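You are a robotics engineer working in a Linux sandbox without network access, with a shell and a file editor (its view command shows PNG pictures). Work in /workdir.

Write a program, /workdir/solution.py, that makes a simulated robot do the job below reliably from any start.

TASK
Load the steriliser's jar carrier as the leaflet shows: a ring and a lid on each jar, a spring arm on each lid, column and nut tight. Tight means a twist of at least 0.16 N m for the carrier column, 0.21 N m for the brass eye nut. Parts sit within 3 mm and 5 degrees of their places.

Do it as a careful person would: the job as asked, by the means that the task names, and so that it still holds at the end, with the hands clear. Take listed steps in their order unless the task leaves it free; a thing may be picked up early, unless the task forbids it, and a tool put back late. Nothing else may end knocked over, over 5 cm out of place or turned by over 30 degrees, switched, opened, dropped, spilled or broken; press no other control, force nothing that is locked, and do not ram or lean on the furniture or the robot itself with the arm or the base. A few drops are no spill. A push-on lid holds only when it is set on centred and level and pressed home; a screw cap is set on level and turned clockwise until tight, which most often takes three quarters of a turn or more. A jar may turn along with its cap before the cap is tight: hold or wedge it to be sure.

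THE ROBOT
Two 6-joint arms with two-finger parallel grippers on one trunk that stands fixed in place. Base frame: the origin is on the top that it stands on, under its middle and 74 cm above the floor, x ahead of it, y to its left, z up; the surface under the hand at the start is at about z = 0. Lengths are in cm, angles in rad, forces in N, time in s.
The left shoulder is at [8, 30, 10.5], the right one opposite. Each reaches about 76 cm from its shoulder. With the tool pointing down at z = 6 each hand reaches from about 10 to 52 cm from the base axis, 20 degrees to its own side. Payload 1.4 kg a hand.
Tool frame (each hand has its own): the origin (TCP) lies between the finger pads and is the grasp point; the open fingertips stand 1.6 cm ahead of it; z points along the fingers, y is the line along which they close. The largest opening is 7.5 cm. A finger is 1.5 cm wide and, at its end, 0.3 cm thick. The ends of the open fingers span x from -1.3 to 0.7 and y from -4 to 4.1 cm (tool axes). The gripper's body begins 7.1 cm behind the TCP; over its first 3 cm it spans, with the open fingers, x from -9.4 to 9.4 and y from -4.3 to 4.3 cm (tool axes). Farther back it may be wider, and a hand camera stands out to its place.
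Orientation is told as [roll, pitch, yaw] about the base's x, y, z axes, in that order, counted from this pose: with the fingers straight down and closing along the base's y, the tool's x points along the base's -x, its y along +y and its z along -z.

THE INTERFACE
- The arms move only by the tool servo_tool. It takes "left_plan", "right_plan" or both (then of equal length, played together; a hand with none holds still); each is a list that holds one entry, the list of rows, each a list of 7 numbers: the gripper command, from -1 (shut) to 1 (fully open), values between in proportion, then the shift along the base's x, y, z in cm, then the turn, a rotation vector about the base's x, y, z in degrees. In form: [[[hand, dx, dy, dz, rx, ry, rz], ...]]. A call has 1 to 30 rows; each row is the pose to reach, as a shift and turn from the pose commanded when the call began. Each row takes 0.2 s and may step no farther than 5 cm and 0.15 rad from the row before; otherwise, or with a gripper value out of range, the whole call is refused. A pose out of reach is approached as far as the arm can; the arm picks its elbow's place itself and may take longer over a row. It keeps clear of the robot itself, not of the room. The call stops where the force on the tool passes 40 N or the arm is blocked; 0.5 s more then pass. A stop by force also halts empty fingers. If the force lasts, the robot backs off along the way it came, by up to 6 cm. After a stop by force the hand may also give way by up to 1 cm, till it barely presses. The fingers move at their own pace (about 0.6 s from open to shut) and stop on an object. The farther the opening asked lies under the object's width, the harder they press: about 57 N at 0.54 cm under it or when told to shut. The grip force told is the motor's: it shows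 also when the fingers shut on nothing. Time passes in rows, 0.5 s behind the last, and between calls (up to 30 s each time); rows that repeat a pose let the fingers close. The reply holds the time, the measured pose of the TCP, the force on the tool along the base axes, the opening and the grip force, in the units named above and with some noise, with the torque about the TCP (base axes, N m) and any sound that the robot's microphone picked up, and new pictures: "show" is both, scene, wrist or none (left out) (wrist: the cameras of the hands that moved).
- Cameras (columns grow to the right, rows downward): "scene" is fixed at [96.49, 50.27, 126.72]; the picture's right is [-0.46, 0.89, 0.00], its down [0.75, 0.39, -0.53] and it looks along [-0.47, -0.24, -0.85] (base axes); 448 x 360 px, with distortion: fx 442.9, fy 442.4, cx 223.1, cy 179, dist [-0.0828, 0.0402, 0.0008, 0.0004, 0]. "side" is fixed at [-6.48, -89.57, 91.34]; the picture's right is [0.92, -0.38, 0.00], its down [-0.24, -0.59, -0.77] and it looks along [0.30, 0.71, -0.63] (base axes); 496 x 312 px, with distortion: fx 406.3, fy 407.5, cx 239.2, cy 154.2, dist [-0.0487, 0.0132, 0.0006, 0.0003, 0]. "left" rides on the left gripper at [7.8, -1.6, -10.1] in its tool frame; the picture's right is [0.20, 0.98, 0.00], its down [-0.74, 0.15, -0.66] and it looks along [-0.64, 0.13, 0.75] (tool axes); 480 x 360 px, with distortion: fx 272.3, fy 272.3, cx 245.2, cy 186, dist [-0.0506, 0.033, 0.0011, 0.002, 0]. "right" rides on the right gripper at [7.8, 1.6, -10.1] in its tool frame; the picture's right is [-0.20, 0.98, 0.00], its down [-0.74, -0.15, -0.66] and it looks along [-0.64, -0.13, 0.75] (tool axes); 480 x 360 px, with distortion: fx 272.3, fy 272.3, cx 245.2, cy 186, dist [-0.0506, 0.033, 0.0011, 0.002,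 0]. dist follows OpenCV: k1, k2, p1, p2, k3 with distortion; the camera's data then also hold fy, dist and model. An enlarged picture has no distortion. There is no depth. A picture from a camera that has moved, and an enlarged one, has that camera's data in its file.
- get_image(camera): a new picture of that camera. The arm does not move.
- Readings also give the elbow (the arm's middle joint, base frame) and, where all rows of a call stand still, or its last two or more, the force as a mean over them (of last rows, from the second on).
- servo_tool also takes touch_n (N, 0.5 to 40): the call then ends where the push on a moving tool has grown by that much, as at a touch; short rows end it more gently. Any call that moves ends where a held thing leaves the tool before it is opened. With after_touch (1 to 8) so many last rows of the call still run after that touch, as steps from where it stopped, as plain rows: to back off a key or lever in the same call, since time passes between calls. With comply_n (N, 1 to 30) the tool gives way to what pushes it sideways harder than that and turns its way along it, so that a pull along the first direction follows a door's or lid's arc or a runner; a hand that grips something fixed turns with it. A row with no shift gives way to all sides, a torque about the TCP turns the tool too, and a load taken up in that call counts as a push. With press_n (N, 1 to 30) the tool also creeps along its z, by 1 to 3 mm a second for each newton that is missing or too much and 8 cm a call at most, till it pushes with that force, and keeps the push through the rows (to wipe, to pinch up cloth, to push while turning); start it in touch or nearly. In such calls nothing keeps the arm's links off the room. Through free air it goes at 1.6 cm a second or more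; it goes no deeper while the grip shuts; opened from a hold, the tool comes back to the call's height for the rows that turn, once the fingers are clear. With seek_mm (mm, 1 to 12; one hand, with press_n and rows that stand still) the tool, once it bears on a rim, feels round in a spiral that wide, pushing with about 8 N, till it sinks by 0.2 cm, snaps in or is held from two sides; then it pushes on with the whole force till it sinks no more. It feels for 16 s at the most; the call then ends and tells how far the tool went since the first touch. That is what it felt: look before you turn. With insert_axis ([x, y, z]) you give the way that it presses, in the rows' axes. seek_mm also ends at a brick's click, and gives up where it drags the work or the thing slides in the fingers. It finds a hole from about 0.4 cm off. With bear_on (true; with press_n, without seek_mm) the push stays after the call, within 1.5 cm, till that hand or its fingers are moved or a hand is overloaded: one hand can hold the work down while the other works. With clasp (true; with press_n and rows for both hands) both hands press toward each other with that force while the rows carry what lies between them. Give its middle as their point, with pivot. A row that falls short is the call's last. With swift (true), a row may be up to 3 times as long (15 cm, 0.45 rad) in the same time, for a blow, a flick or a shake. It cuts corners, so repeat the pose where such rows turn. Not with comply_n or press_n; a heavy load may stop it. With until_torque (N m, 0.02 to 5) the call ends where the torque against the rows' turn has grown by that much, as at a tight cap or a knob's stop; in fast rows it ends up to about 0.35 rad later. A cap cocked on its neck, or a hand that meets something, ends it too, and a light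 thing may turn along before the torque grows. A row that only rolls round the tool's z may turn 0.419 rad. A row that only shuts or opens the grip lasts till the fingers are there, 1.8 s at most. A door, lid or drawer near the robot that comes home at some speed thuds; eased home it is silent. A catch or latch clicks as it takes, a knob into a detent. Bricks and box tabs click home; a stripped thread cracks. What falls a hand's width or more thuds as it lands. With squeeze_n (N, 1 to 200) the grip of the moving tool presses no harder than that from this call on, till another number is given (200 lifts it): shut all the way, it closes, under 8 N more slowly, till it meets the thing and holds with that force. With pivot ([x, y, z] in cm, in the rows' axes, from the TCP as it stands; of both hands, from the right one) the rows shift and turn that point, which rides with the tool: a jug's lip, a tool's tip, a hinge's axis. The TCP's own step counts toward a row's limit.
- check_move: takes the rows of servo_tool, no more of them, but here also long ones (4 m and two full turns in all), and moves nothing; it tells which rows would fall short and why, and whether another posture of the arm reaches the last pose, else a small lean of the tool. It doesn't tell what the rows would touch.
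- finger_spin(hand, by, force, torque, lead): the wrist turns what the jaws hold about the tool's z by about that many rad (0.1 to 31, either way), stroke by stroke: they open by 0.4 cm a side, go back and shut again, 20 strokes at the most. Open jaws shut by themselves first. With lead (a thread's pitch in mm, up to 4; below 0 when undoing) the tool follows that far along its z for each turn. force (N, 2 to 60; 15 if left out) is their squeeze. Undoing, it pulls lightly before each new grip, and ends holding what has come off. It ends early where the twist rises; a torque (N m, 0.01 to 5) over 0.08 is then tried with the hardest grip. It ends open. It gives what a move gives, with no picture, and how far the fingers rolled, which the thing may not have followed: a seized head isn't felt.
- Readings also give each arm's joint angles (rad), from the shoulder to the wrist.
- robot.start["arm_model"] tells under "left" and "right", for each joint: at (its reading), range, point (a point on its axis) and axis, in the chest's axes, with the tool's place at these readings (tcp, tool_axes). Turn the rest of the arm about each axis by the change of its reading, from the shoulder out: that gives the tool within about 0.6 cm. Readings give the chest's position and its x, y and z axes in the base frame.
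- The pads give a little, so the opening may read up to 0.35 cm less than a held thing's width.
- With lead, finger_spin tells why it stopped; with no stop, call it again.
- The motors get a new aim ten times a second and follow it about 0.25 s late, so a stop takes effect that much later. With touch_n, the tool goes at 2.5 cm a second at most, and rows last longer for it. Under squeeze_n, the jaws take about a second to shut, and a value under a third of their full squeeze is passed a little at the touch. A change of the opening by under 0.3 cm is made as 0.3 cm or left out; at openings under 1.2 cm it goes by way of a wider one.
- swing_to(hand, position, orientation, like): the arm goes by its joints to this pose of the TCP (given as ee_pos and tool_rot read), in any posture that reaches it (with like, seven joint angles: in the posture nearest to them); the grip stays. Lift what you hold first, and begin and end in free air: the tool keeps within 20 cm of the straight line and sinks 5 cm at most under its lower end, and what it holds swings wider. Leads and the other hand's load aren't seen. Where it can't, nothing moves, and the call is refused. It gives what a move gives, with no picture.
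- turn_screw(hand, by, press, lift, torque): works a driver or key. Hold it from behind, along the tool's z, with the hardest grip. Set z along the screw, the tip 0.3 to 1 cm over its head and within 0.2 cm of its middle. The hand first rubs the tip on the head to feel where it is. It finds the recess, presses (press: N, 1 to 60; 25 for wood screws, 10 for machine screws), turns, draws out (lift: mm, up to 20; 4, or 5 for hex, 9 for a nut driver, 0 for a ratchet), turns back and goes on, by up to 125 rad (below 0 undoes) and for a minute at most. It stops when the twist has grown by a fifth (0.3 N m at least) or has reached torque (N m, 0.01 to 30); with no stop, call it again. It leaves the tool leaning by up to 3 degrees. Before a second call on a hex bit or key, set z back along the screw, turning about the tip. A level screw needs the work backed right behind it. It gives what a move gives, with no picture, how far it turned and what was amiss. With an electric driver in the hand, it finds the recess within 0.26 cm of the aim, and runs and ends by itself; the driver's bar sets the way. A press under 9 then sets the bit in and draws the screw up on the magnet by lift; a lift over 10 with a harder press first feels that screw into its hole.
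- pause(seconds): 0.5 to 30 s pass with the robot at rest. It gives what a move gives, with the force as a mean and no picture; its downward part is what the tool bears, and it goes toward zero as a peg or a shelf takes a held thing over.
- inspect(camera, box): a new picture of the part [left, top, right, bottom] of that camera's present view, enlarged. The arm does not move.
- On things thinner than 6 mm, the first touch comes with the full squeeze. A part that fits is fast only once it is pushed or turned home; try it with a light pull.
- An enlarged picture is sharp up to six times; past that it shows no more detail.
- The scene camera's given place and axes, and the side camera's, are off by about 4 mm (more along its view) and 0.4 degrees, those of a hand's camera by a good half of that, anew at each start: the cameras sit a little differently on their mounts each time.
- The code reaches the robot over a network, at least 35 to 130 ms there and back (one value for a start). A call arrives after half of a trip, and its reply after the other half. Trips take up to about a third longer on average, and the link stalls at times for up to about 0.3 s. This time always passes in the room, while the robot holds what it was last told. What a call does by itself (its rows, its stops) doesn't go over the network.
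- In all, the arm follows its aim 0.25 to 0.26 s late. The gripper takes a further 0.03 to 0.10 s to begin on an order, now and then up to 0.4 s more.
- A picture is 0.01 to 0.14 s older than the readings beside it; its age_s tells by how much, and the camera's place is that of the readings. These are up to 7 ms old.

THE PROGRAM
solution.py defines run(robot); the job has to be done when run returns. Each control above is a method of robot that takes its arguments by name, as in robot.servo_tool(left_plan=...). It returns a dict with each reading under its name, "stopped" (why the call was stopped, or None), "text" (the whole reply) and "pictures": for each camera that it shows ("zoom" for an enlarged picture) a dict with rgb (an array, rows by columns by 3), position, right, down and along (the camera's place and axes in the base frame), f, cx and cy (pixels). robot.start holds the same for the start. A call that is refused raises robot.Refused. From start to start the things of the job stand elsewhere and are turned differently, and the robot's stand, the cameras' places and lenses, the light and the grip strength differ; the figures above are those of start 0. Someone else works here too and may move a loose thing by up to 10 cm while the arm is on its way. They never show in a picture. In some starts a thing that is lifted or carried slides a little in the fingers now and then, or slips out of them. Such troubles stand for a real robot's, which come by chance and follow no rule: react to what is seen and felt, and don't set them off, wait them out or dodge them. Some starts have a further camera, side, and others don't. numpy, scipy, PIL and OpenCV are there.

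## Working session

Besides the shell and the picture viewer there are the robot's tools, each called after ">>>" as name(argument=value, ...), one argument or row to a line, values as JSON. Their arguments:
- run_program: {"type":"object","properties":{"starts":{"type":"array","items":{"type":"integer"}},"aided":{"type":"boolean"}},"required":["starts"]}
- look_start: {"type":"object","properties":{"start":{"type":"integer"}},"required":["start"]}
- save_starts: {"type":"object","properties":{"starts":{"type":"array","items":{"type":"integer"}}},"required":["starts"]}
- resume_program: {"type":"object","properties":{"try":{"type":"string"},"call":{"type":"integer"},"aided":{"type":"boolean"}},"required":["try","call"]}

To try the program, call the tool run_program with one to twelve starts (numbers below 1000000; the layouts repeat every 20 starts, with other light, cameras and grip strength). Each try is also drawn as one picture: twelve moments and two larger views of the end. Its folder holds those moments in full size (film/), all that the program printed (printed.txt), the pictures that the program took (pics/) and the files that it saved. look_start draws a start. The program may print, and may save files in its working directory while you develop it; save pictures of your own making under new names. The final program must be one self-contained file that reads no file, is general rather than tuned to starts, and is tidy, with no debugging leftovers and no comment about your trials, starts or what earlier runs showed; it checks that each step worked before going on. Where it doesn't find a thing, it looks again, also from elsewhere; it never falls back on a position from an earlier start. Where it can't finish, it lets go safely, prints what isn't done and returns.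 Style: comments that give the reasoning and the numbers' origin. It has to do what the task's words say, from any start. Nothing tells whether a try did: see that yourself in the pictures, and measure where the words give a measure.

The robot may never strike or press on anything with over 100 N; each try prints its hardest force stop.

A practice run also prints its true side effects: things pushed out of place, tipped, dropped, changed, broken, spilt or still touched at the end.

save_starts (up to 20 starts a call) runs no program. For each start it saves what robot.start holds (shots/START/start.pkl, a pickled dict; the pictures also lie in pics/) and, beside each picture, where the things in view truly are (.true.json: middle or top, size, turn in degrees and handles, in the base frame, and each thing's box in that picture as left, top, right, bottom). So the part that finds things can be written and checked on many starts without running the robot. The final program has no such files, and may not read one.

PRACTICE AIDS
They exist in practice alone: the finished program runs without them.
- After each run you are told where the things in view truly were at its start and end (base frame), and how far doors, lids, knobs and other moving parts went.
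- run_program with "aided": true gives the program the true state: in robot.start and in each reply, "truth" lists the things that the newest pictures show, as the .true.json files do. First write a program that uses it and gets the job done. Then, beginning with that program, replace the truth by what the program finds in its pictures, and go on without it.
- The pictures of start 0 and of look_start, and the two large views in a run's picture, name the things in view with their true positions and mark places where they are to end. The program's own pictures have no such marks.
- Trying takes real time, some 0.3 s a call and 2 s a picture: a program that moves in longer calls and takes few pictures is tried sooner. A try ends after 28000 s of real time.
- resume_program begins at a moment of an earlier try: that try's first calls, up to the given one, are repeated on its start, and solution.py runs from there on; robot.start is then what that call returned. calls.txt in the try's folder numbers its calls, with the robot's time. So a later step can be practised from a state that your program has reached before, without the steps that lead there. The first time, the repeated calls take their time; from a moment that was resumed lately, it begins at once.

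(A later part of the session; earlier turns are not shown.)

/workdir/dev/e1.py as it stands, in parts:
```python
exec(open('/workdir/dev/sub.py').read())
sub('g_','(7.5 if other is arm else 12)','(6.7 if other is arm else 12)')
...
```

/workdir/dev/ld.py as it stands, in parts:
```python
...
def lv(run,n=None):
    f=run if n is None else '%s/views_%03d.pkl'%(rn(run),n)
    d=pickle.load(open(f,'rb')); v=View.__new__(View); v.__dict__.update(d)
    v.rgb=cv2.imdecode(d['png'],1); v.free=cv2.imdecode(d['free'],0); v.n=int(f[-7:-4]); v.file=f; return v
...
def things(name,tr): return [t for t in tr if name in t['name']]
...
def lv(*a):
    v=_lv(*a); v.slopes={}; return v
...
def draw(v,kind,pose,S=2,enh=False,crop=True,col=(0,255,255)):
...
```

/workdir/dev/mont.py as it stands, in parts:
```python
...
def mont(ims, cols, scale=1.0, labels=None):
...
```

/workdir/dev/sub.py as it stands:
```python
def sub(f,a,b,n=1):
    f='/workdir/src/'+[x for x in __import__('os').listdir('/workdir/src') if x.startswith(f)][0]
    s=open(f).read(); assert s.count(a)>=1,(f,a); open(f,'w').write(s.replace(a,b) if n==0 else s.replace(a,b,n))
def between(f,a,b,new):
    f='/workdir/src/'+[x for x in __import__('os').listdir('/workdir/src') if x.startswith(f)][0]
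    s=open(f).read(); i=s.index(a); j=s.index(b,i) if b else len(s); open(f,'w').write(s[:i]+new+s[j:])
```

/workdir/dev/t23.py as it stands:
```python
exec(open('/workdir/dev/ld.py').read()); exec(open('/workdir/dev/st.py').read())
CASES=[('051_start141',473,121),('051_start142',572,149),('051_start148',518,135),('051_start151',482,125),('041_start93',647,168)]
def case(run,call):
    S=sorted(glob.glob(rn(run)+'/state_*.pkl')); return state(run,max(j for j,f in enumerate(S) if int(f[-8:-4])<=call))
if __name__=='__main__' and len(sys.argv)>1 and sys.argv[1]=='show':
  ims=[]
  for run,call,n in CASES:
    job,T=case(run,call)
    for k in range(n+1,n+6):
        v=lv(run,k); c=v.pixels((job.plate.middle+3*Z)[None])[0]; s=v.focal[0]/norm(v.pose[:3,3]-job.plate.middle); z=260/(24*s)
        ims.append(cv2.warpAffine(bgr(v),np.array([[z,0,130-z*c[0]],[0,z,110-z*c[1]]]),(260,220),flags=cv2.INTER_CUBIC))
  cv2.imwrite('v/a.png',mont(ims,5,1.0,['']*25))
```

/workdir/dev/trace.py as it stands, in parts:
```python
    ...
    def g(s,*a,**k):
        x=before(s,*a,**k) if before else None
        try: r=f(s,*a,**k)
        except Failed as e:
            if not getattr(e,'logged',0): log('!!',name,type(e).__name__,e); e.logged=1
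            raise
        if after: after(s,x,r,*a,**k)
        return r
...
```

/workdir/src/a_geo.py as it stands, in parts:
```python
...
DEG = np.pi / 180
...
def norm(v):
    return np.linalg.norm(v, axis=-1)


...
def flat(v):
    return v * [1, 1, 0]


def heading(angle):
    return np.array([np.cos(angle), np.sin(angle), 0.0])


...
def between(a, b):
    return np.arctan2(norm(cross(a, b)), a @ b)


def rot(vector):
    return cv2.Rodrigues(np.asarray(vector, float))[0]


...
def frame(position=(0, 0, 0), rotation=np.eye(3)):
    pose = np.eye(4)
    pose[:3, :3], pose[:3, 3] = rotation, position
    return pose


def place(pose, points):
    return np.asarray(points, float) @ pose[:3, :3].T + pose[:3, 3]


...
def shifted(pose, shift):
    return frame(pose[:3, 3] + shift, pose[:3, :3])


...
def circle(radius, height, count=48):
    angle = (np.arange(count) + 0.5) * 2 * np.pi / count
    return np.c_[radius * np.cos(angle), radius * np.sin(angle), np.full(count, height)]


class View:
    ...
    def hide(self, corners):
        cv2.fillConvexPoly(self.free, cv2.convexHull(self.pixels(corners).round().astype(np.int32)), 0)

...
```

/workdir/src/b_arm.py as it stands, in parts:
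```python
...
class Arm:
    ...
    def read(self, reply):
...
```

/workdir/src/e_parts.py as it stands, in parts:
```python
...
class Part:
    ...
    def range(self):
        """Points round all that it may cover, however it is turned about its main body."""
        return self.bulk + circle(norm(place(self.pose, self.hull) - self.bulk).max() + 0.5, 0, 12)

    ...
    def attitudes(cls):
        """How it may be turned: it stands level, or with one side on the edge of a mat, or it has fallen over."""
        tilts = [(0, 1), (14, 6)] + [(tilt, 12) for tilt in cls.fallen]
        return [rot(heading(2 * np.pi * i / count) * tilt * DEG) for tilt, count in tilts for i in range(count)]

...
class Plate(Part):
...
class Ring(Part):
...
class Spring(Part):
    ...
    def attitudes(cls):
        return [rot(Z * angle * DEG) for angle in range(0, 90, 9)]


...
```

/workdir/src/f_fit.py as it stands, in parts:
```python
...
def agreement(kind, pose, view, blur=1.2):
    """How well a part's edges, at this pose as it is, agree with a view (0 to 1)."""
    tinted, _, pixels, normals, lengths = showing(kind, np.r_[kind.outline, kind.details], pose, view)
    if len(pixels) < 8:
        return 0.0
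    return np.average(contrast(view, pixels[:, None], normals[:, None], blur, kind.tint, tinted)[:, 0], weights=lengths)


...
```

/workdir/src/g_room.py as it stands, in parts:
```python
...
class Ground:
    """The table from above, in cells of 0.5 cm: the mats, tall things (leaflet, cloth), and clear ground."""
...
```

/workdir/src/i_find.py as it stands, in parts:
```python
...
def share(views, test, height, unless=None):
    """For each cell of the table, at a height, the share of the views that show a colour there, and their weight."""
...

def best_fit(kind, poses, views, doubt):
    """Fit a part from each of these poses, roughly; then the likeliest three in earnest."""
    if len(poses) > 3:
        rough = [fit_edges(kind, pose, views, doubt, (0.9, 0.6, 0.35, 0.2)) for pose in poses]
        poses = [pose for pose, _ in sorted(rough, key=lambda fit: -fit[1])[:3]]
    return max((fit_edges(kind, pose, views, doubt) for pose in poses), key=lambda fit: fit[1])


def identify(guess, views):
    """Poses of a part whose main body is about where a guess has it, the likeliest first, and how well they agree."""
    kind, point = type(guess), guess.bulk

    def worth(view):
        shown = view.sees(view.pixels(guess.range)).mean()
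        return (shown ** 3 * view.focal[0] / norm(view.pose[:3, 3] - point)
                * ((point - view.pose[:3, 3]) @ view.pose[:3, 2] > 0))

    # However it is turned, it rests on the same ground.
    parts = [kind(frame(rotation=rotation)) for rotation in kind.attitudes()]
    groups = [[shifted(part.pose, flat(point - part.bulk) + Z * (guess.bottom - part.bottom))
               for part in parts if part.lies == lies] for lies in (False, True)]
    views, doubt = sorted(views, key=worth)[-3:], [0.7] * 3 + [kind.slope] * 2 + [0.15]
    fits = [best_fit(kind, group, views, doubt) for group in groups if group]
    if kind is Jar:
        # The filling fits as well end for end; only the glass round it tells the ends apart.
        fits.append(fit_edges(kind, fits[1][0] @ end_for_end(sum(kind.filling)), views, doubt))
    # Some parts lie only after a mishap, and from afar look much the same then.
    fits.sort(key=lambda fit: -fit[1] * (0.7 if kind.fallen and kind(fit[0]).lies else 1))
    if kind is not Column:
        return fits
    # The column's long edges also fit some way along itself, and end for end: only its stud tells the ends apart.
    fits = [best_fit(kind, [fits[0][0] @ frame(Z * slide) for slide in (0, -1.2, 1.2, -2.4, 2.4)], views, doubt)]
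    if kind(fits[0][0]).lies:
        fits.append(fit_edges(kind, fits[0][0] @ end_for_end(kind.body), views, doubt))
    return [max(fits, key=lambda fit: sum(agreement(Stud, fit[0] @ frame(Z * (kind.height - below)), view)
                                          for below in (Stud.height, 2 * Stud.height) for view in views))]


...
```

View /workdir/v/a.png

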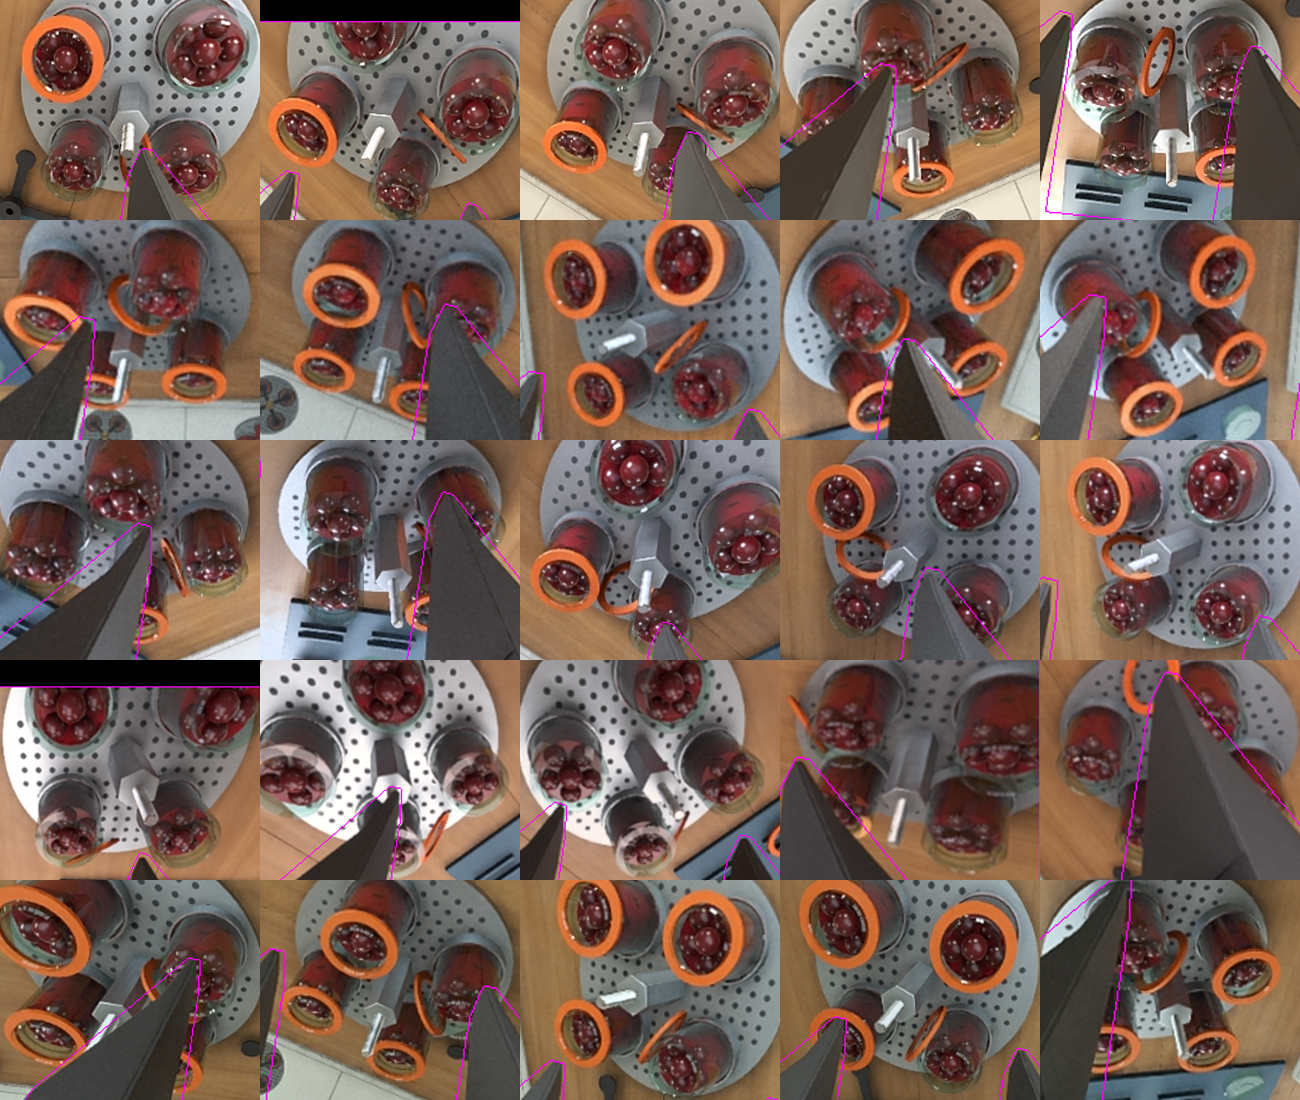

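```bash
cd /workdir; sed -n 1,16p src/a_geo.py; sed -n '/^class View/,$p' src/a_geo.py; python3 - <<'E'
exec(open('dev/sub.py').read())
sub('i_','''def best_fit(''','''def leaning_ring(views, plate):
    """The ring on edge, in or against the carrier, along which the views show most of its colour."""
    colour = np.stack([share(views, Ring.coloured, height)[0] for height in np.arange(0, 9, Ground.step)], -1)
    cells, found = np.argwhere(norm(Ground.points - flat(plate.middle))[..., None] < Plate.radius + 3), []
    for direction, tilt, foot in itertools.product(np.arange(0, 360, 15) * DEG, np.arange(50, 90, 12) * DEG, (0, 0.6, 1.2, 1.8)):
        pose = frame(Z * (foot + Ring.radius * np.sin(tilt)), rot(heading(direction) * tilt))
        steps = (place(pose, circle((Ring.radius + Ring.hole) / 2, 0, 24)) / Ground.step).round().astype(int)
        fit = colour[tuple((cells[:, None] + steps).T)].mean(0)
        found.append((fit.max(), shifted(pose, Ground.points[tuple(cells[fit.argmax(), :2])])))
    return Ring(max(found, key=lambda each: each[0])[1])


def best_fit(''')
sub('i_','parts = [kind(frame(rotation=rotation)) for rotation in kind.attitudes()]','parts = [guess] + [kind(frame(rotation=rotation)) for rotation in kind.attitudes()]')
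E
cat > dev/t24.py <<'E'
exec(open('/workdir/dev/t23.py').read())
import time
ims=[]
for run,call,n in CASES:
    job,T=case(run,call); vs=[lv(run,k) for k in range(n+1,n+6)]
    T=[t for v in vs for t in things('jar ring',v.truth or []) if 30<t['tilt']<150][0]; c=place(job.W,np.array(T['centre']))
    for v in vs:
        for p in job.room.parts:
            if isinstance(p,Ring) and (p in job.loaded or p.bottom<3): v.hide(place(p.pose,p.hull))
    t=time.time(); g=leaning_ring(vs,job.plate); t=time.time()-t
    fits=identify(g,vs); p=Ring(fits[0][0])
    print(run,T['tilt'],g.middle-c,round(between(g.axis,Z)/DEG),'%.1fs'%t,'->',p.middle-c,round(between(p.axis,Z)/DEG),np.array([f[1] for f in fits]),np.array([agreement(Ring,p.pose,v) for v in vs]))
    ims+=[draw(v,Ring,p.pose,1) for v in vs]
cv2.imwrite('v/a.png',mont(ims,5,1.0,['']*25))
E
python3 dev/t24.py
```

```text
import itertools

import cv2
import numpy as np
from scipy.optimize import least_squares
from scipy.sparse.csgraph import dijkstra
from scipy.spatial import cKDTree
from scipy.spatial.transform import Rotation

X, Y, Z = np.eye(3)
DEG = np.pi / 180
DOWN = np.diag([-1.0, 1.0, -1.0])  # the tool's axes at roll = pitch = yaw = 0
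inverse = np.linalg.inv


class Failed(Exception):
class View:
    """A picture, freed of lens distortion, with the pose of its camera."""

    def __init__(self, picture):
        self.focal = np.array([picture["f"], picture.get("fy", picture["f"])])
        self.centre = np.array([picture["cx"], picture["cy"]])
        self.rgb = np.ascontiguousarray(picture["rgb"])
        if "dist" in picture:
            lens = np.diag([*self.focal, 1.0])
            lens[:2, 2] = self.centre
            maps = cv2.initUndistortRectifyMap(lens, np.asarray(picture["dist"], float), None, lens,
                                               self.rgb.shape[1::-1], cv2.CV_32FC1)
            self.rgb = cv2.remap(self.rgb, *maps, cv2.INTER_CUBIC, borderMode=cv2.BORDER_REPLICATE)
        axes = np.c_[picture["right"], picture["down"], picture["along"]]
        self.pose = frame(picture["position"], Rotation.from_matrix(axes).as_matrix())
        self.size = np.array(self.rgb.shape[1::-1])
        self.free = np.ones(self.rgb.shape[:2], np.uint8)  # 0 where the hand hides the room
        self.slopes = {}

    def pixels(self, points, pose=None):
        local = place(inverse(self.pose if pose is None else pose), points)
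        return local[..., :2] / np.maximum(local[..., 2:], 0.1) * self.focal + self.centre

    def rays(self, pixels, pose=None):
        local = (np.asarray(pixels, float) - self.centre) / self.focal
        local = np.concatenate([local, np.ones_like(local[..., :1])], -1)
        return local @ (self.pose if pose is None else pose)[:3, :3].T

    def at_height(self, pixels, height, pose=None):
        rays, eye = self.rays(pixels, pose), (self.pose if pose is None else pose)[:3, 3]
        return eye + rays * ((height - eye[2]) / np.minimum(rays[..., 2:], -1e-3))

    def sample(self, image, pixels, mode=cv2.INTER_LINEAR):
        grid = np.asarray(pixels, np.float32)
        values = cv2.remap(image, grid.reshape(-1, grid.shape[-2], 2), None, mode)
        return values.reshape(grid.shape[:-1] + image.shape[2:])

    def hide(self, corners):
        cv2.fillConvexPoly(self.free, cv2.convexHull(self.pixels(corners).round().astype(np.int32)), 0)

    def sees(self, pixels):
        return self.sample(self.free, pixels, cv2.INTER_NEAREST) > 0

    def from_above(self, middle, half, step):
        """The level square round a point as seen from above: colours, what of it shows, points."""
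        side = np.arange(-half, half + step / 2, step)
        points = np.stack(np.broadcast_arrays(middle[0] + side[None], middle[1] + side[:, None], middle[2]), -1)
        pixels = self.pixels(points)
        return self.sample(self.rgb, pixels), self.sees(pixels), points
051_start141 115 [ 0.3  -0.12 -0.26] 62 1.0s -> [-0.03  0.06 -0.02] 64 [0.67 0.14] [0.47 0.7  0.46 0.5  0.8 ]
051_start142 90 [ 0.16 -0.35 -0.2 ] 86 0.9s -> [-0.03 -0.05 -0.01] 89 [0.54 0.36] [0.54 0.7  0.53 0.52 0.57]
051_start148 71 [ 0.09 -0.09 -0.07] 74 1.0s -> [-0.04 -0.   -0.1 ] 72 [0.54 0.47] [0.36 0.52 0.46 0.63 0.54]
051_start151 58 [-0.04 -0.13 -0.06] 62 1.0s -> [-0.24 -0.06  0.13] 57 [0.43 0.18] [0.48 0.52 0.28 0.58 0.7 ]
041_start93 86 [ 0.12 -0.34 -0.1 ] 86 1.1s -> [-0.04 -0.14 -0.09] 85 [0.57 0.1 ] [0.46 0.62 0.42 0.66 0.5 ]
```

```bash
cd /workdir; ls; wc -l src/*.py; cat dev/mk.sh; cat dev/rs.py; cat dev/res.py
```

```text
bak
dev
pics
runs
shots
solution.py
src
start0
v
   187 src/a_geo.py
   332 src/b_arm.py
    94 src/c_plate.py
    36 src/d_calibrate.py
   384 src/e_parts.py
   140 src/f_fit.py
   142 src/g_room.py
   145 src/i_find.py
   280 src/j_scout.py
   475 src/k_job.py
    16 src/l_run.py
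  2231 total
#!/bin/bash
# usage: mk.sh [extra files]  : src/*.py + hook + extras
cd /workdir; cat src/*.py dev/hook.py "$@" > solution.py; python3 -c "import ast;ast.parse(open('solution.py').read())"
MORE=1
RES=['/workdir/runs/043_start%s/state_%04d.pkl'%x for x in ((123,667),(124,758),(130,729),(131,754),(136,775),(128,817),(139,818),(121,881))]
RES+=['/workdir/runs/043_start126/state_0413.pkl']

def run(robot):
    import glob
    now=robot.start; robot=_R(robot)
    c=[]
    for f in RES:
        class U(pickle.Unpickler):
            def persistent_load(s,n): return globals().get(n)
        j=U(open(f,'rb')).load()[0]; c.append((abs(j.left.reply['clock']-now['clock'])+norm(np.array(j.left.reply['left_ee_pos'])-now['left_ee_pos']),f))
    log(sorted(c)[0]); job=resume(robot,min(c)[1])
    air=[p for p in job.loose(KINDS) if p.bottom>4]
    for p in air: job.search(p)
    n0=[len(job.room.parts)]; f0=Job.fill
    def fill(s,seat):
        if n0: del s.room.parts[n0.pop():]
        return f0(s,seat)
    Job.fill=fill; LAST_STEP[0]=max(len(job.filled)+1,MORE)
    try: job.load(); print('loaded')
    except Failed as e: print('not done',e)
    for a in job.arms: job.park(a)
    final(robot)
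```

```bash
cd /workdir; cat src/k_job.py
```

```text
# ---------------------------------------------------------------- the job

# Where to aim next (cm) when a part has come down on the rim; a stud catches within about 1 mm.
FEELERS = [np.zeros(3)] * 2 + [size * heading(angle * DEG) for size, angles in
                               ((0.1, (0, 180, 90, 270)), (0.17, (45, 225, 135, 315))) for angle in angles]
# The twist (N m) that the joints' friction can feign, with a margin: at rest, where the aims lie
# in the middle of their friction bands, and on the move, where the last joint's 0.15 and the others' add.
FEIGNED_TWIST = 0.14, 0.38
WIDE = 3.0  # how much wider than a screwed part the fingers open: on their way back they stray by up to 1 cm


class Job(Scout):
    """Loads the carrier in the leaflet's order. The plate lies out of the right arm's reach,
    so the left hand puts everything on, and the right one brings what is too far for it."""

    def __init__(self, robot):
        super().__init__(robot)
        self.missed = []  # the tool's poses at which the fingers have missed a part

    # -- planning

    def best_goal(self, arm, part, grip, goals, rise, slack=0.0):
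        """Of the poses that goals(grip) offers for a part, the least awkward one, with its cost."""
        poses, costs = goals(grip)
        costs = costs + self.room.awkwardness(arm, poses @ grip, part, part.width + 1.2, rise, slack)
        return (costs.min(), poses[costs.argmin()]) if len(poses) else (np.inf, None)

    def best_grip(self, arm, part, goals, rise=2.5):
        """The grip with which an arm can best take a part to one of the goals, with its cost."""
        best = np.inf, None
        if not part.grips():
            return best
        costs, grips = map(np.array, zip(*part.grips()))
        tools = part.pose @ grips
        costs += self.room.awkwardness(arm, tools, part, part.width + part.spare) + self.random.uniform(0, 0.1, len(costs))
        for missed in self.missed:
            costs += 2 * (norm(place_all(tools, HAND[:, :3]) - place(missed, HAND[:, :3])).max(1) < 6)
        for i in np.argsort(costs):
            if costs[i] >= best[0] - 0.2:
                break
            cost = costs[i] + self.best_goal(arm, part, grips[i], goals, rise)[0]
            best = (cost, grips[i]) if cost < best[0] else best
        return best

    def spots(self, arm, part, size):
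        """Clear, level places for a part that suit both this arm and the left one, with their costs."""
        ground = self.room.ground
        points = ground.points[::3, ::3].reshape(-1, 3)
        points = points + np.outer(ground.height(points), Z)
        gaps = np.min([-ground.at(ground.to_clear, points), np.abs(ground.at(ground.to_mat, points))]
                      + [other.distance(points + 0.5 * Z) - 1.5 for other in self.room.parts if other is not part], 0)
        own, left = (norm(flat(points - each.foot)) for each in (arm, self.left))
        # The arms work best 25 to 38 cm from their feet, and away from the robot's pole.
        drawbacks = np.array([left - 38, own - 42, 25 - left, 25 - own, 22 - norm(points), size + 4 - gaps])
        # The mats have pegs of their own colour, which the map doesn't show.
        costs = np.maximum(drawbacks, 0).sum(0) / 4 + norm(points - part.middle) / 40 + 1.5 * (points[:, 2] > 0)
        chosen = []
        for i in np.argsort(costs):
            if gaps[i] > size + 1 and left[i] < 46 and all(norm(points[i] - points[j]) > 4 for j in chosen):
                chosen.append(i)
                if len(chosen) == 14:
                    break
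        return points[chosen], costs[chosen]

    def standing_goals(self, arm, part):
        points, costs = self.spots(arm, part, part.radius)
        totter = part.totter if part.lies else 0.0
        poses = np.array([frame(point + Z * part.base * np.sin(totter)) @ spin for point in points for spin in spins(24)])

        def goals(grip):
            # Whatever tilt the part makes good by itself keeps the hand that much farther from the table.
            tilt = frame(rotation=rot(unit(cross(grip[:3, 2], -Z)) * totter))
            return poses.reshape(-1, 4, 4) @ tilt, np.repeat(costs, 24)
        return goals

    def lying_goals(self, arm, part):
        """Ways to lay a part on its side so that one of the hands can then stand it up."""
        points, costs = self.spots(arm, part, max(part.radius, part.height / 2))
        way = heading(bearing(part.axis))
        level = along(part.pose, way, part.radius * Z - way * part.height / 2)
        poses = np.array([frame(point) @ spin @ level for point in points for spin in spins(24)]).reshape(-1, 4, 4)
        grips = [grip for cost, grip in type(part)(level).grips() if cost == 0 and 0.62 < -grip[2, 2] < 0.73]  # 45 and 50 degrees
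        then = np.min([self.room.awkwardness(each, poses @ grip, part, part.width + part.spare)
                       for each in self.arms for grip in grips], 0)
        good, any_side = np.isfinite(then), part.upside_down

        def goals(grip):
            # It keeps the side that it lies on; from upside down, it comes to lie on the side that the fingers point to.
            roll = any_side * (bearing(-Z @ level[:3, :3]) - bearing(grip[:3, 2]))
            return poses[good] @ frame(rotation=rot(Z * roll)), (np.repeat(costs, 24) + 2 * then)[good]
        return goals

    # -- taking and leaving

    def approach(self, arm, part, tool):
        """Bring the open fingers round a part, looking on the way; tells whether they have got there.

        The robot's own guard may hold the hand back, or a finger may come down on something."""
        arm.line(tool(part.clear), step=1)
        arm.settle(tool(part.clear), within=0.2, tries=2)
        if norm(arm.tip - tool(part.clear)[:3, 3]) > 1:
            return False
        self.observe(arm, part, 0.2, 0.04)
        arm.line(tool(0.7), step=0.5)
        sink = 0.0
        for _ in range(4):
            # Friction leaves a stretched arm some millimetres high or low; aiming lower presses with a few newtons at most.
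            arm.edge_to(shifted(tool(0), -sink * Z), free=False)
            off = arm.tip - tool(0)[:3, 3]
            if norm(off) > 1.5 or (norm(flat(off)) < 0.2 and -0.3 < off[2] < 0.13):  # a little too deep does no harm
                break
            sink = np.clip(sink + 0.7 * (off[2] - np.clip(off[2], -0.25, 0.05)), -0.5, 0.6)
        return norm(off) < 0.9

    def take(self, arm, part, grip):
        """Take a part with this grip, unless a look from near by, or an obstacle, calls for another."""
        self.make_way(arm)
        opening, planned = part.width + part.spare, part.pose
        arm.open_to(opening)
        # A fit may spin a part about its axis, which is nothing to the fingers.
        tool = lambda back: drawn_back(along(planned, part.axis, part.pose[:3, 3]) @ grip, back)
        if not self.gets_to(arm, *(tool(back) for back in (6, 4.5, part.clear))):
            return self.missed.append(tool(0))
        self.examine(arm, part)
        if (between(part.axis, planned[:3, 2]) > 20 * DEG
                or np.isinf(self.room.awkwardness(arm, tool(0)[None], part, opening, slack=0.15)[0])):
            return
        if not self.approach(arm, part, tool):
            self.withdraw(arm, opening)
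            return self.missed.append(tool(0))
        arm.open_to(0, 3, squeeze_n=part.squeeze)
        if abs(arm.width - part.width) > min(0.6, 0.45 * part.width):
            self.missed.append(tool(0))
            self.withdraw(arm, opening)
            raise Lost(part)
        # Closing has drawn the part into the middle between the fingers.
        hold = inverse(arm.pose) @ part.pose
        arm.held, arm.hold = part, shifted(hold, Y * (inverse(grip)[1, 3] - hold[1, 3]))
        self.lift(arm)
        self.observe_held(arm)

    def lift(self, arm):
        """Lift the part just taken by 2.3 cm, or on till it is out of the nook that it lay in."""
        inward, goal = unit(flat(arm.foot - arm.tip)), arm.pose
        for rise in np.arange(2.3, TALLEST + 1):
            # At the end of its reach the arm can only lift a part by drawing it in as well.
            lifts = (shifted(arm.pose, rise * Z + way * inward) for way in (0, 0.7, 1.5))
            goal = next((lift for lift in lifts if arm.straight([lift]) is not None), goal)
            if self.room.clearance(arm, [goal], arm.balls, arm.held)[0] > 0.6:
                break
        arm.line(goal, step=0.6)

    def withdraw(self, arm, width):
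        """Open, and leave along the fingers; where that is too high for the arm, partly to the side."""
        arm.follow([arm.q], free=False)
        arm.open_to(width, 3)
        for back, aside in ((4, 0), (3, 0), (2, 3), (2, -3), (1, 3), (1, -3)):
            lifted = drawn_back(arm.pose, back, 0.5)
            path = arm.straight([lifted, lifted @ frame(-aside * X)], 0.8)
            if path is not None:
                arm.follow(path, free=False)
                return

    def release(self, arm):
        part = arm.let_go()
        self.withdraw(arm, part.width + min(part.spare - 0.5, 1.4))
        return part

    def set_down(self, arm, goals):
        part = arm.held
        tool = lambda height: shifted(goal, Z * height) @ inverse(arm.hold)
        for _ in range(3):
            # The part never sits in the fingers just as planned, which may cost the last of the room.
            hold, (cost, goal) = arm.hold, self.best_goal(arm, part, inverse(arm.hold), goals, 2.5, slack=1.2)
            if not np.isfinite(cost):
                raise Failed(f"there is no place to set the {part.name} down")
            self.go(arm, tool(2.4), tool(1.5))
            self.observe_held(arm)
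            if alike(hold, arm.hold):
                break
        arm.line(tool(0.7), step=0.5)
        arm.edge_to(tool(0.3), twist=2.0, free=False)
        arm.line(tool(-0.1), step=0.15, free=False, push=(0, 1))
        part.pose = arm.pose @ arm.hold
        # The mats' pegs and bars are a centimetre high.
        if self.room.ground.height(part.middle) and part.middle[2] - type(part)(goal).middle[2] > 0.7:
            self.room.parts.append(Holder(part))
            arm.line(tool(2.4), step=0.5, free=False)
            raise Failed(f"something lies where the {part.name} was to be set down")
        self.release(arm)
        if not part.lies:
            part.pose = along(part.pose, Z, flat(goal[:3, 3]) + Z * self.room.ground.height(goal[:3, 3]))
        self.examine(arm, part)

    def bring(self, part):
        """Stand a part where the left hand can take it well, or lay it so that it can be stood up."""
        for make_goals in (self.standing_goals, self.lying_goals)[:1 + part.lies]:
            options = [(arm, make_goals(arm, part)) for arm in self.arms]
            (cost, grip), arm, goals = min(((self.best_grip(arm, part, goals), arm, goals) for arm, goals in options),
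                                           key=lambda option: option[0][0])
            if np.isfinite(cost):
                self.take(arm, part, grip)
                if arm.held:
                    self.set_down(arm, goals)
                return True
        return False

    # -- putting on

    def line_up(self, arm, seat):
        """Hold the part just over its seat and look at both, until neither turns out to be elsewhere."""
        height = 1.4 if seat.kind is Ring else seat.rim + 1.2
        aside = frame(-1.6 * X * isinstance(seat.under, Stud))  # straight over the stud, the part would hide it
        near = lambda grip, poses: (poses, norm(poses[:, :3, 0] - (arm.pose @ arm.hold)[:3, 0])
                                    * (norm(flat(arm.tip - seat.pose[:3, 3])) < 4))
        for _ in range(4):
            cost, goal = self.best_goal(arm, arm.held, inverse(arm.hold), lambda grip: near(grip, seat.poses(grip)),
                                        height, slack=0.2)
            if not np.isfinite(cost):
                break
            tool, before = shifted(goal, Z * height) @ inverse(arm.hold) @ aside, (seat.pose, arm.hold)
            if norm(tool[:3, 3] - arm.tip) > 1 or norm(rotvec(tool @ inverse(arm.pose))) > 0.15:
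                self.go(arm, shifted(tool, 0.6 * Z), tool)
            arm.line(tool, step=0.4)
            self.observe_seat(arm, seat)
            if self.observe_held(arm) and all(map(alike, before, (seat.pose, arm.hold))):
                return
        raise Failed(f"the {seat.kind.name} could not be lined up with its place")

    def lower(self, arm, seat):
        """Lower the held part into its seat. It creeps, since the joints stick and slip by a millimetre or two."""
        part = arm.held
        for feeler in FEELERS:
            self.line_up(arm, seat)
            home, foot = seat.home(arm.pose @ arm.hold), arm.hold[:3, 3]
            tool = lambda height: shifted(home, feeler + Z * height) @ inverse(arm.hold)
            height = lambda: place(arm.pose, foot)[2] - home[2, 3]
            for above in (1.0, 0.7, 0.4, 0.2, 0.05)[not isinstance(seat.under, Stud):]:
                arm.edge_to(tool(seat.rim + above), foot, part.twist, free=above > 0.3)
            arm.edge_to(tool(seat.rim - 0.5), foot, part.twist, free=False, push=(0, 1))
            if height() < seat.rim - 0.15:
                arm.line(shifted(arm.pose, Z * (part.thread - 0.05 - height())), step=0.25, free=False, push=(0, 1.5))
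                if height() < part.thread + min(0.35, seat.rim / 2):
                    return
            arm.line(shifted(arm.pose, Z * (seat.rim + 1.2 - height())), step=0.4, free=False)
        self.empty_hands()
        if seat.kind is Lid:
            # A lid looks almost the same upside down, but then it cannot go over the neck.
            part.pose = frame(flat(part.middle) + Z * self.room.ground.height(part.middle)) @ end_for_end(part.height)
        raise Failed(f"the {part.name} did not go down into its place")

    def hook(self, arm, seat):
        """Dip the ring's free side round the neck and draw it against it, which centres it for its short fall."""
        self.line_up(arm, seat)
        grip = inverse(arm.hold)
        pinch = unit(flat(place(grip, 1.1 * Z)))
        direction = bearing((arm.pose @ arm.hold)[:3, :3] @ pinch)
        for gap, above in ((0.3, 1.1), (0.3, 0.7), (0.2, 0.4), (0.1, 0.25), (-0.05, 0.2), (-0.2, 0.2)):
            arm.edge_to(seat.hooked(grip, direction, gap, above) @ grip, place(arm.hold, -Ring.hole * pinch), 1.5,
                        free=gap > 0.15)

    def nudge(self, seat, ring):
        """Push a ring that hangs askew on the neck from its low side until the finger meets the jar.

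        The ring then touches the neck there, so its high side is free to drop."""
        arm = self.left
        self.make_way(arm)
        low = unit(flat(seat.off(ring) + Ring.radius * ring.axis))
        # The fingers stand as round a lid, but reach half a centimetre below the shoulder.
        beside = Lid(frame(seat.pose[:3, 3] - 0.7 * Z + flat(seat.off(ring)) / 2))
        ways = list(itertools.product((90, -90), (0, 12, -12, 24, -24), (0, 15, -15, 30, -30)))
        tools = np.array([beside.pose @ beside.grip(bearing(low) + (side + turn) * DEG, lean * DEG) for side, turn, lean in ways])
        costs = self.room.awkwardness(arm, tools, ring, OPENING) + np.abs(ways) @ [0, 0.05, 0.02]
        if np.isinf(costs.min()):
            raise Failed("the hand cannot get at a ring that hangs askew")
        tool = tools[costs.argmin()]
        arm.open_to(OPENING)
        self.go(arm, *(drawn_back(tool, back) for back in (4, 2.5)))
        arm.line(tool, step=0.6, free=False)
        tool = shifted(tool, -flat(seat.off(ring)) / 2)
        arm.line(tool, step=0.3, free=False)
        arm.open_to(Jar.width + 1.2, 2)
        inward = -tool[:3, 1] * np.sign(tool[:3, 1] @ low)
        for way in (0.4, 0.65, 0.8, 0):
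            arm.edge_to(shifted(tool, way * inward), free=False)
        self.withdraw(arm, OPENING)
        ring.pose = seat.home(ring.pose)
        self.check(seat, ring)

    # -- screwing

    def stroke(self, arm, seat):
        """Tool poses, 10 degrees apart, along the longest clockwise turn that the hand can make round a part."""
        part, runs = seat.part, []
        for lean in (0, 10, 20):
            tools = shifted(seat.pose, Z * part.thread / 2) @ spins(36)[::-1] @ part.grip(0, lean * DEG)
            # The wrist's last joint cannot turn right round, so the circle is cut where it is farthest out.
            tools = np.roll(tools, -np.abs(arm.postures(tools)[:, 5]).argmax(), 0)
            good = (arm.leeway(tools) > 0.15) & (self.room.clearance(arm, tools, hand_balls(part.width + WIDE), part) > 0)
            runs += [tools[list(run)] for ok, run in itertools.groupby(range(36), lambda i: good[i]) if ok]
            run = max(runs, key=len, default=[])
            if len(run) >= 8:
                return run[max(len(run) - 18, 0) // 2:][:18]
        raise Failed(f"the hand has no room to turn the {part.name}")

    def screw(self, seat):
        """Turn the part that sits on its thread clockwise, stroke by stroke, until it is tight."""
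        arm, part, seated = self.left, seat.part, False
        opening = part.width + WIDE
        self.make_way(arm)
        arm.open_to(opening)
        first = self.stroke(arm, seat)[0]
        self.go(arm, *(drawn_back(first, back) for back in (4.5, 3.3, 2)))
        arm.line(drawn_back(first, part.clear), step=0.5)
        arm.settle(drawn_back(first, part.clear), within=0.2, tries=2)
        for _ in range(20):
            before = self.plate.pose
            self.observe_plate(arm)
            seated = seated or self.turned_along(before)
            tools = self.stroke(arm, seat)
            arm.line(tools[0], step=0.5)
            if norm(arm.tip - tools[0][:3, 3]) > 1.5:
                self.withdraw(arm, opening)
                raise Failed(f"the fingers did not get round the {part.name}")
            arm.settle(tools[0], within=0.08)
            # At 15 N the fingers slip at about 0.27 N m, which spares the thread on the way down.
            arm.open_to(0, 3, squeeze_n=50 if seated else 15)
            if abs(arm.width - part.width) > 0.55:
                self.withdraw(arm, opening)
                self.search(self.plate)
                self.loaded.remove(part)
                seat.part = None
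                raise Lost(part)
            if seated and self.tighten(arm, part):
                self.withdraw(arm, opening)
                return
            seated = seated or self.run_down(arm, tools)
            arm.follow([arm.q], free=False)
            arm.open_to(opening, 2)
            arm.line(*tools[norm(tools[:, :3, 0] - arm.pose[:3, 0]).argmin()::-1], step=2.6)
        raise Failed(f"the {part.name} did not come tight")

    def turned_along(self, before):
        return rotvec(self.plate.pose @ inverse(before))[2] < -3 * DEG

    @staticmethod
    def run_down(arm, tools):
        """One stroke; tells whether the part has met its seat. Running freely it takes under 0.1 N m.

        The light plate tends to turn along from then on, so the hand bears down and goes 20 degrees at a time."""
        push = 4
        for i in range(1, len(tools), 2):
            arm.line(*tools[i:i + 2], step=2.0, free=False, push=(push * (i > 1), push))
            if arm.torque[2] > 0.16:
                return True
        return False

    def tighten(self, arm, part):
        """Turn on in steps of 8 degrees; tells whether the twist has surely passed what is asked.

        The column comes to a hard stop, which shows as a sudden twist. The nut bends the spring and so
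        tightens gradually, which shows in the readings at rest. The hand bears down meanwhile:
        the plate then turns along only at some 0.6 N m, which is tight as well."""
        push, start, stops, firm = 15, self.plate.pose, 0, 0
        for _ in range(8):
            arm.follow([arm.q] * 3, free=False, push=(0, push))
            goal = turned(arm.pose, rot(-Z * 8 * DEG), self.plate.middle)
            limit = part.tight + FEIGNED_TWIST[1] - arm.torque[2]
            arm.line(goal, step=0.25, free=False, push=(push, push), until_torque=float(max(limit, 0.2)))
            stops += "torque" in str(arm.reply["stopped"])
            firm += arm.torque[2] > part.tight + FEIGNED_TWIST[0]
            self.observe_plate(arm)
            if stops == 2 or stops + firm >= 3 or self.turned_along(start):
                return True
        return False

    # -- the steps

    def loose(self, kind):
        """The parts of a kind that are not on yet, the nearest first."""
        parts = [part for part in self.room.parts if isinstance(part, kind) and part not in self.loaded]
        return sorted(parts, key=lambda part: norm(flat(part.middle - self.left.foot)))

    def check(self, seat, part):
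        """Look whether a part sits in its seat; if so, it goes with the plate from now on."""
        self.observe_plate(self.left)
        self.examine(self.left, part)
        if seat.holds(part):
            part.pose = seat.home(part.pose)
            seat.part = part
            self.loaded.append(part)

    def pick(self, seat):
        """Take a part for a seat with the left hand, or else bring one to where that can be done."""
        arm = self.left
        if self.room.unknown or not self.loose(seat.kind):
            self.survey()
        # One that has come down on the carrier is in the way of the others, most of all on this very seat.
        parts = sorted(self.loose(seat.kind), key=lambda part: norm(flat(part.middle - self.plate.middle)) > Plate.radius)
        parts = [part for part in parts if norm(flat(seat.off(part))) < 4] or parts
        for part in parts:
            if seat.holds(part):
                self.look_down(arm, part)
                return self.check(seat, part)
            if seat.kind is Ring and norm(flat(seat.off(part))) < 1.1:
                return self.nudge(seat, part)
            if not part.lies:
                cost, grip = self.best_grip(arm, part, lambda grip: (seat.poses(grip), 0.0), seat.rim + 1.2)
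                if cost < 5:
                    return self.take(arm, part, grip)
        # If none can be got at, a neighbour has to make room.
        neighbours = sorted((other for other in self.loose(KINDS) if other not in parts
                             and any(part.distance(other.middle) < other.radius + 6 for part in parts)),
                            key=lambda other: parts[0].distance(other.middle) - other.radius)
        if not any(self.bring(part) for part in parts + neighbours):
            self.room.daring += 0.7
            raise Failed(f"no hand can get the {seat.kind.name} to its place")

    def put(self, seat):
        (self.hook if seat.kind is Ring else self.lower)(self.left, seat)
        part = self.release(self.left)
        part.pose = seat.home(part.pose)
        self.check(seat, part)

    def fill(self, seat):
        """Go on from whatever state a mishap leaves, until the seat has its part."""
        failures, mishap, self.missed, self.room.daring = 0, None, [], 0.0
        for _ in range(30):
            try:
                if mishap is not None:
                    print(mishap)
                    self.search(mishap.part) if isinstance(mishap, Lost) else self.empty_hands()
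                    mishap = None
                if seat.part is not None:
                    if seat.part.thread:
                        self.screw(seat)
                    return seat.part
                (self.put if isinstance(self.left.held, seat.kind) else self.pick)(seat)
            except Failed as failure:
                mishap, failures = failure, failures + (not isinstance(failure, Lost))
                if failures > 5:
                    raise
        raise Failed(f"the {seat.kind.name} could not be put on")

    def empty_hands(self):
        for arm in self.arms:
            if arm.held:
                self.set_down(arm, self.standing_goals(arm, arm.held))

    def load(self):
        """The heights are the parts' own, stacked: plate, jar's shoulder, ring, lid, spring's hub."""
        plate = self.plate
        shoulder = PLATE_TOP + Jar.shoulder
        lid_top = shoulder + Ring.height + Lid.height
        stud_top = PLATE_TOP + Column.height
        self.room.parts += [Holder(part) for part in self.loose((Ring, Spring))]
        self.fill(Seat(plate, Column, PLATE_TOP * Z, Plate.height - PLATE_TOP))
        # The far cups come first: the hand leans in from the arm's side.
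        cups = sorted(Plate.cups, key=lambda cup: -norm(flat(place(plate.pose, cup) - self.left.foot)))
        tops = [self.fill(Seat(plate, Jar, cup, Plate.height - PLATE_TOP)) for cup in cups]
        for kind, height in ((Ring, shoulder), (Lid, shoulder + Ring.height)):
            tops = [self.fill(Seat(plate, kind, flat(cup) + Z * height, PLATE_TOP + Jar.height - height, top))
                    for cup, top in zip(cups, tops)]
        stud = Stud(plate.pose @ frame((stud_top - Stud.height) * Z))
        self.loaded.append(stud)
        seats = [Seat(plate, kind, Z * height, stud_top - height, stud)
                 for kind, height in ((Spring, lid_top), (Nut, lid_top + Spring.height))]
        spring, _ = map(self.fill, seats)
        # The nut may have dragged the spring round with it.
        self.look_down(self.left, spring)
        self.observe_plate(self.left)
        if not (self.observe(self.left, spring) and seats[0].holds(spring)):
            raise Failed("the spring's arms are not seen on the lids")
```

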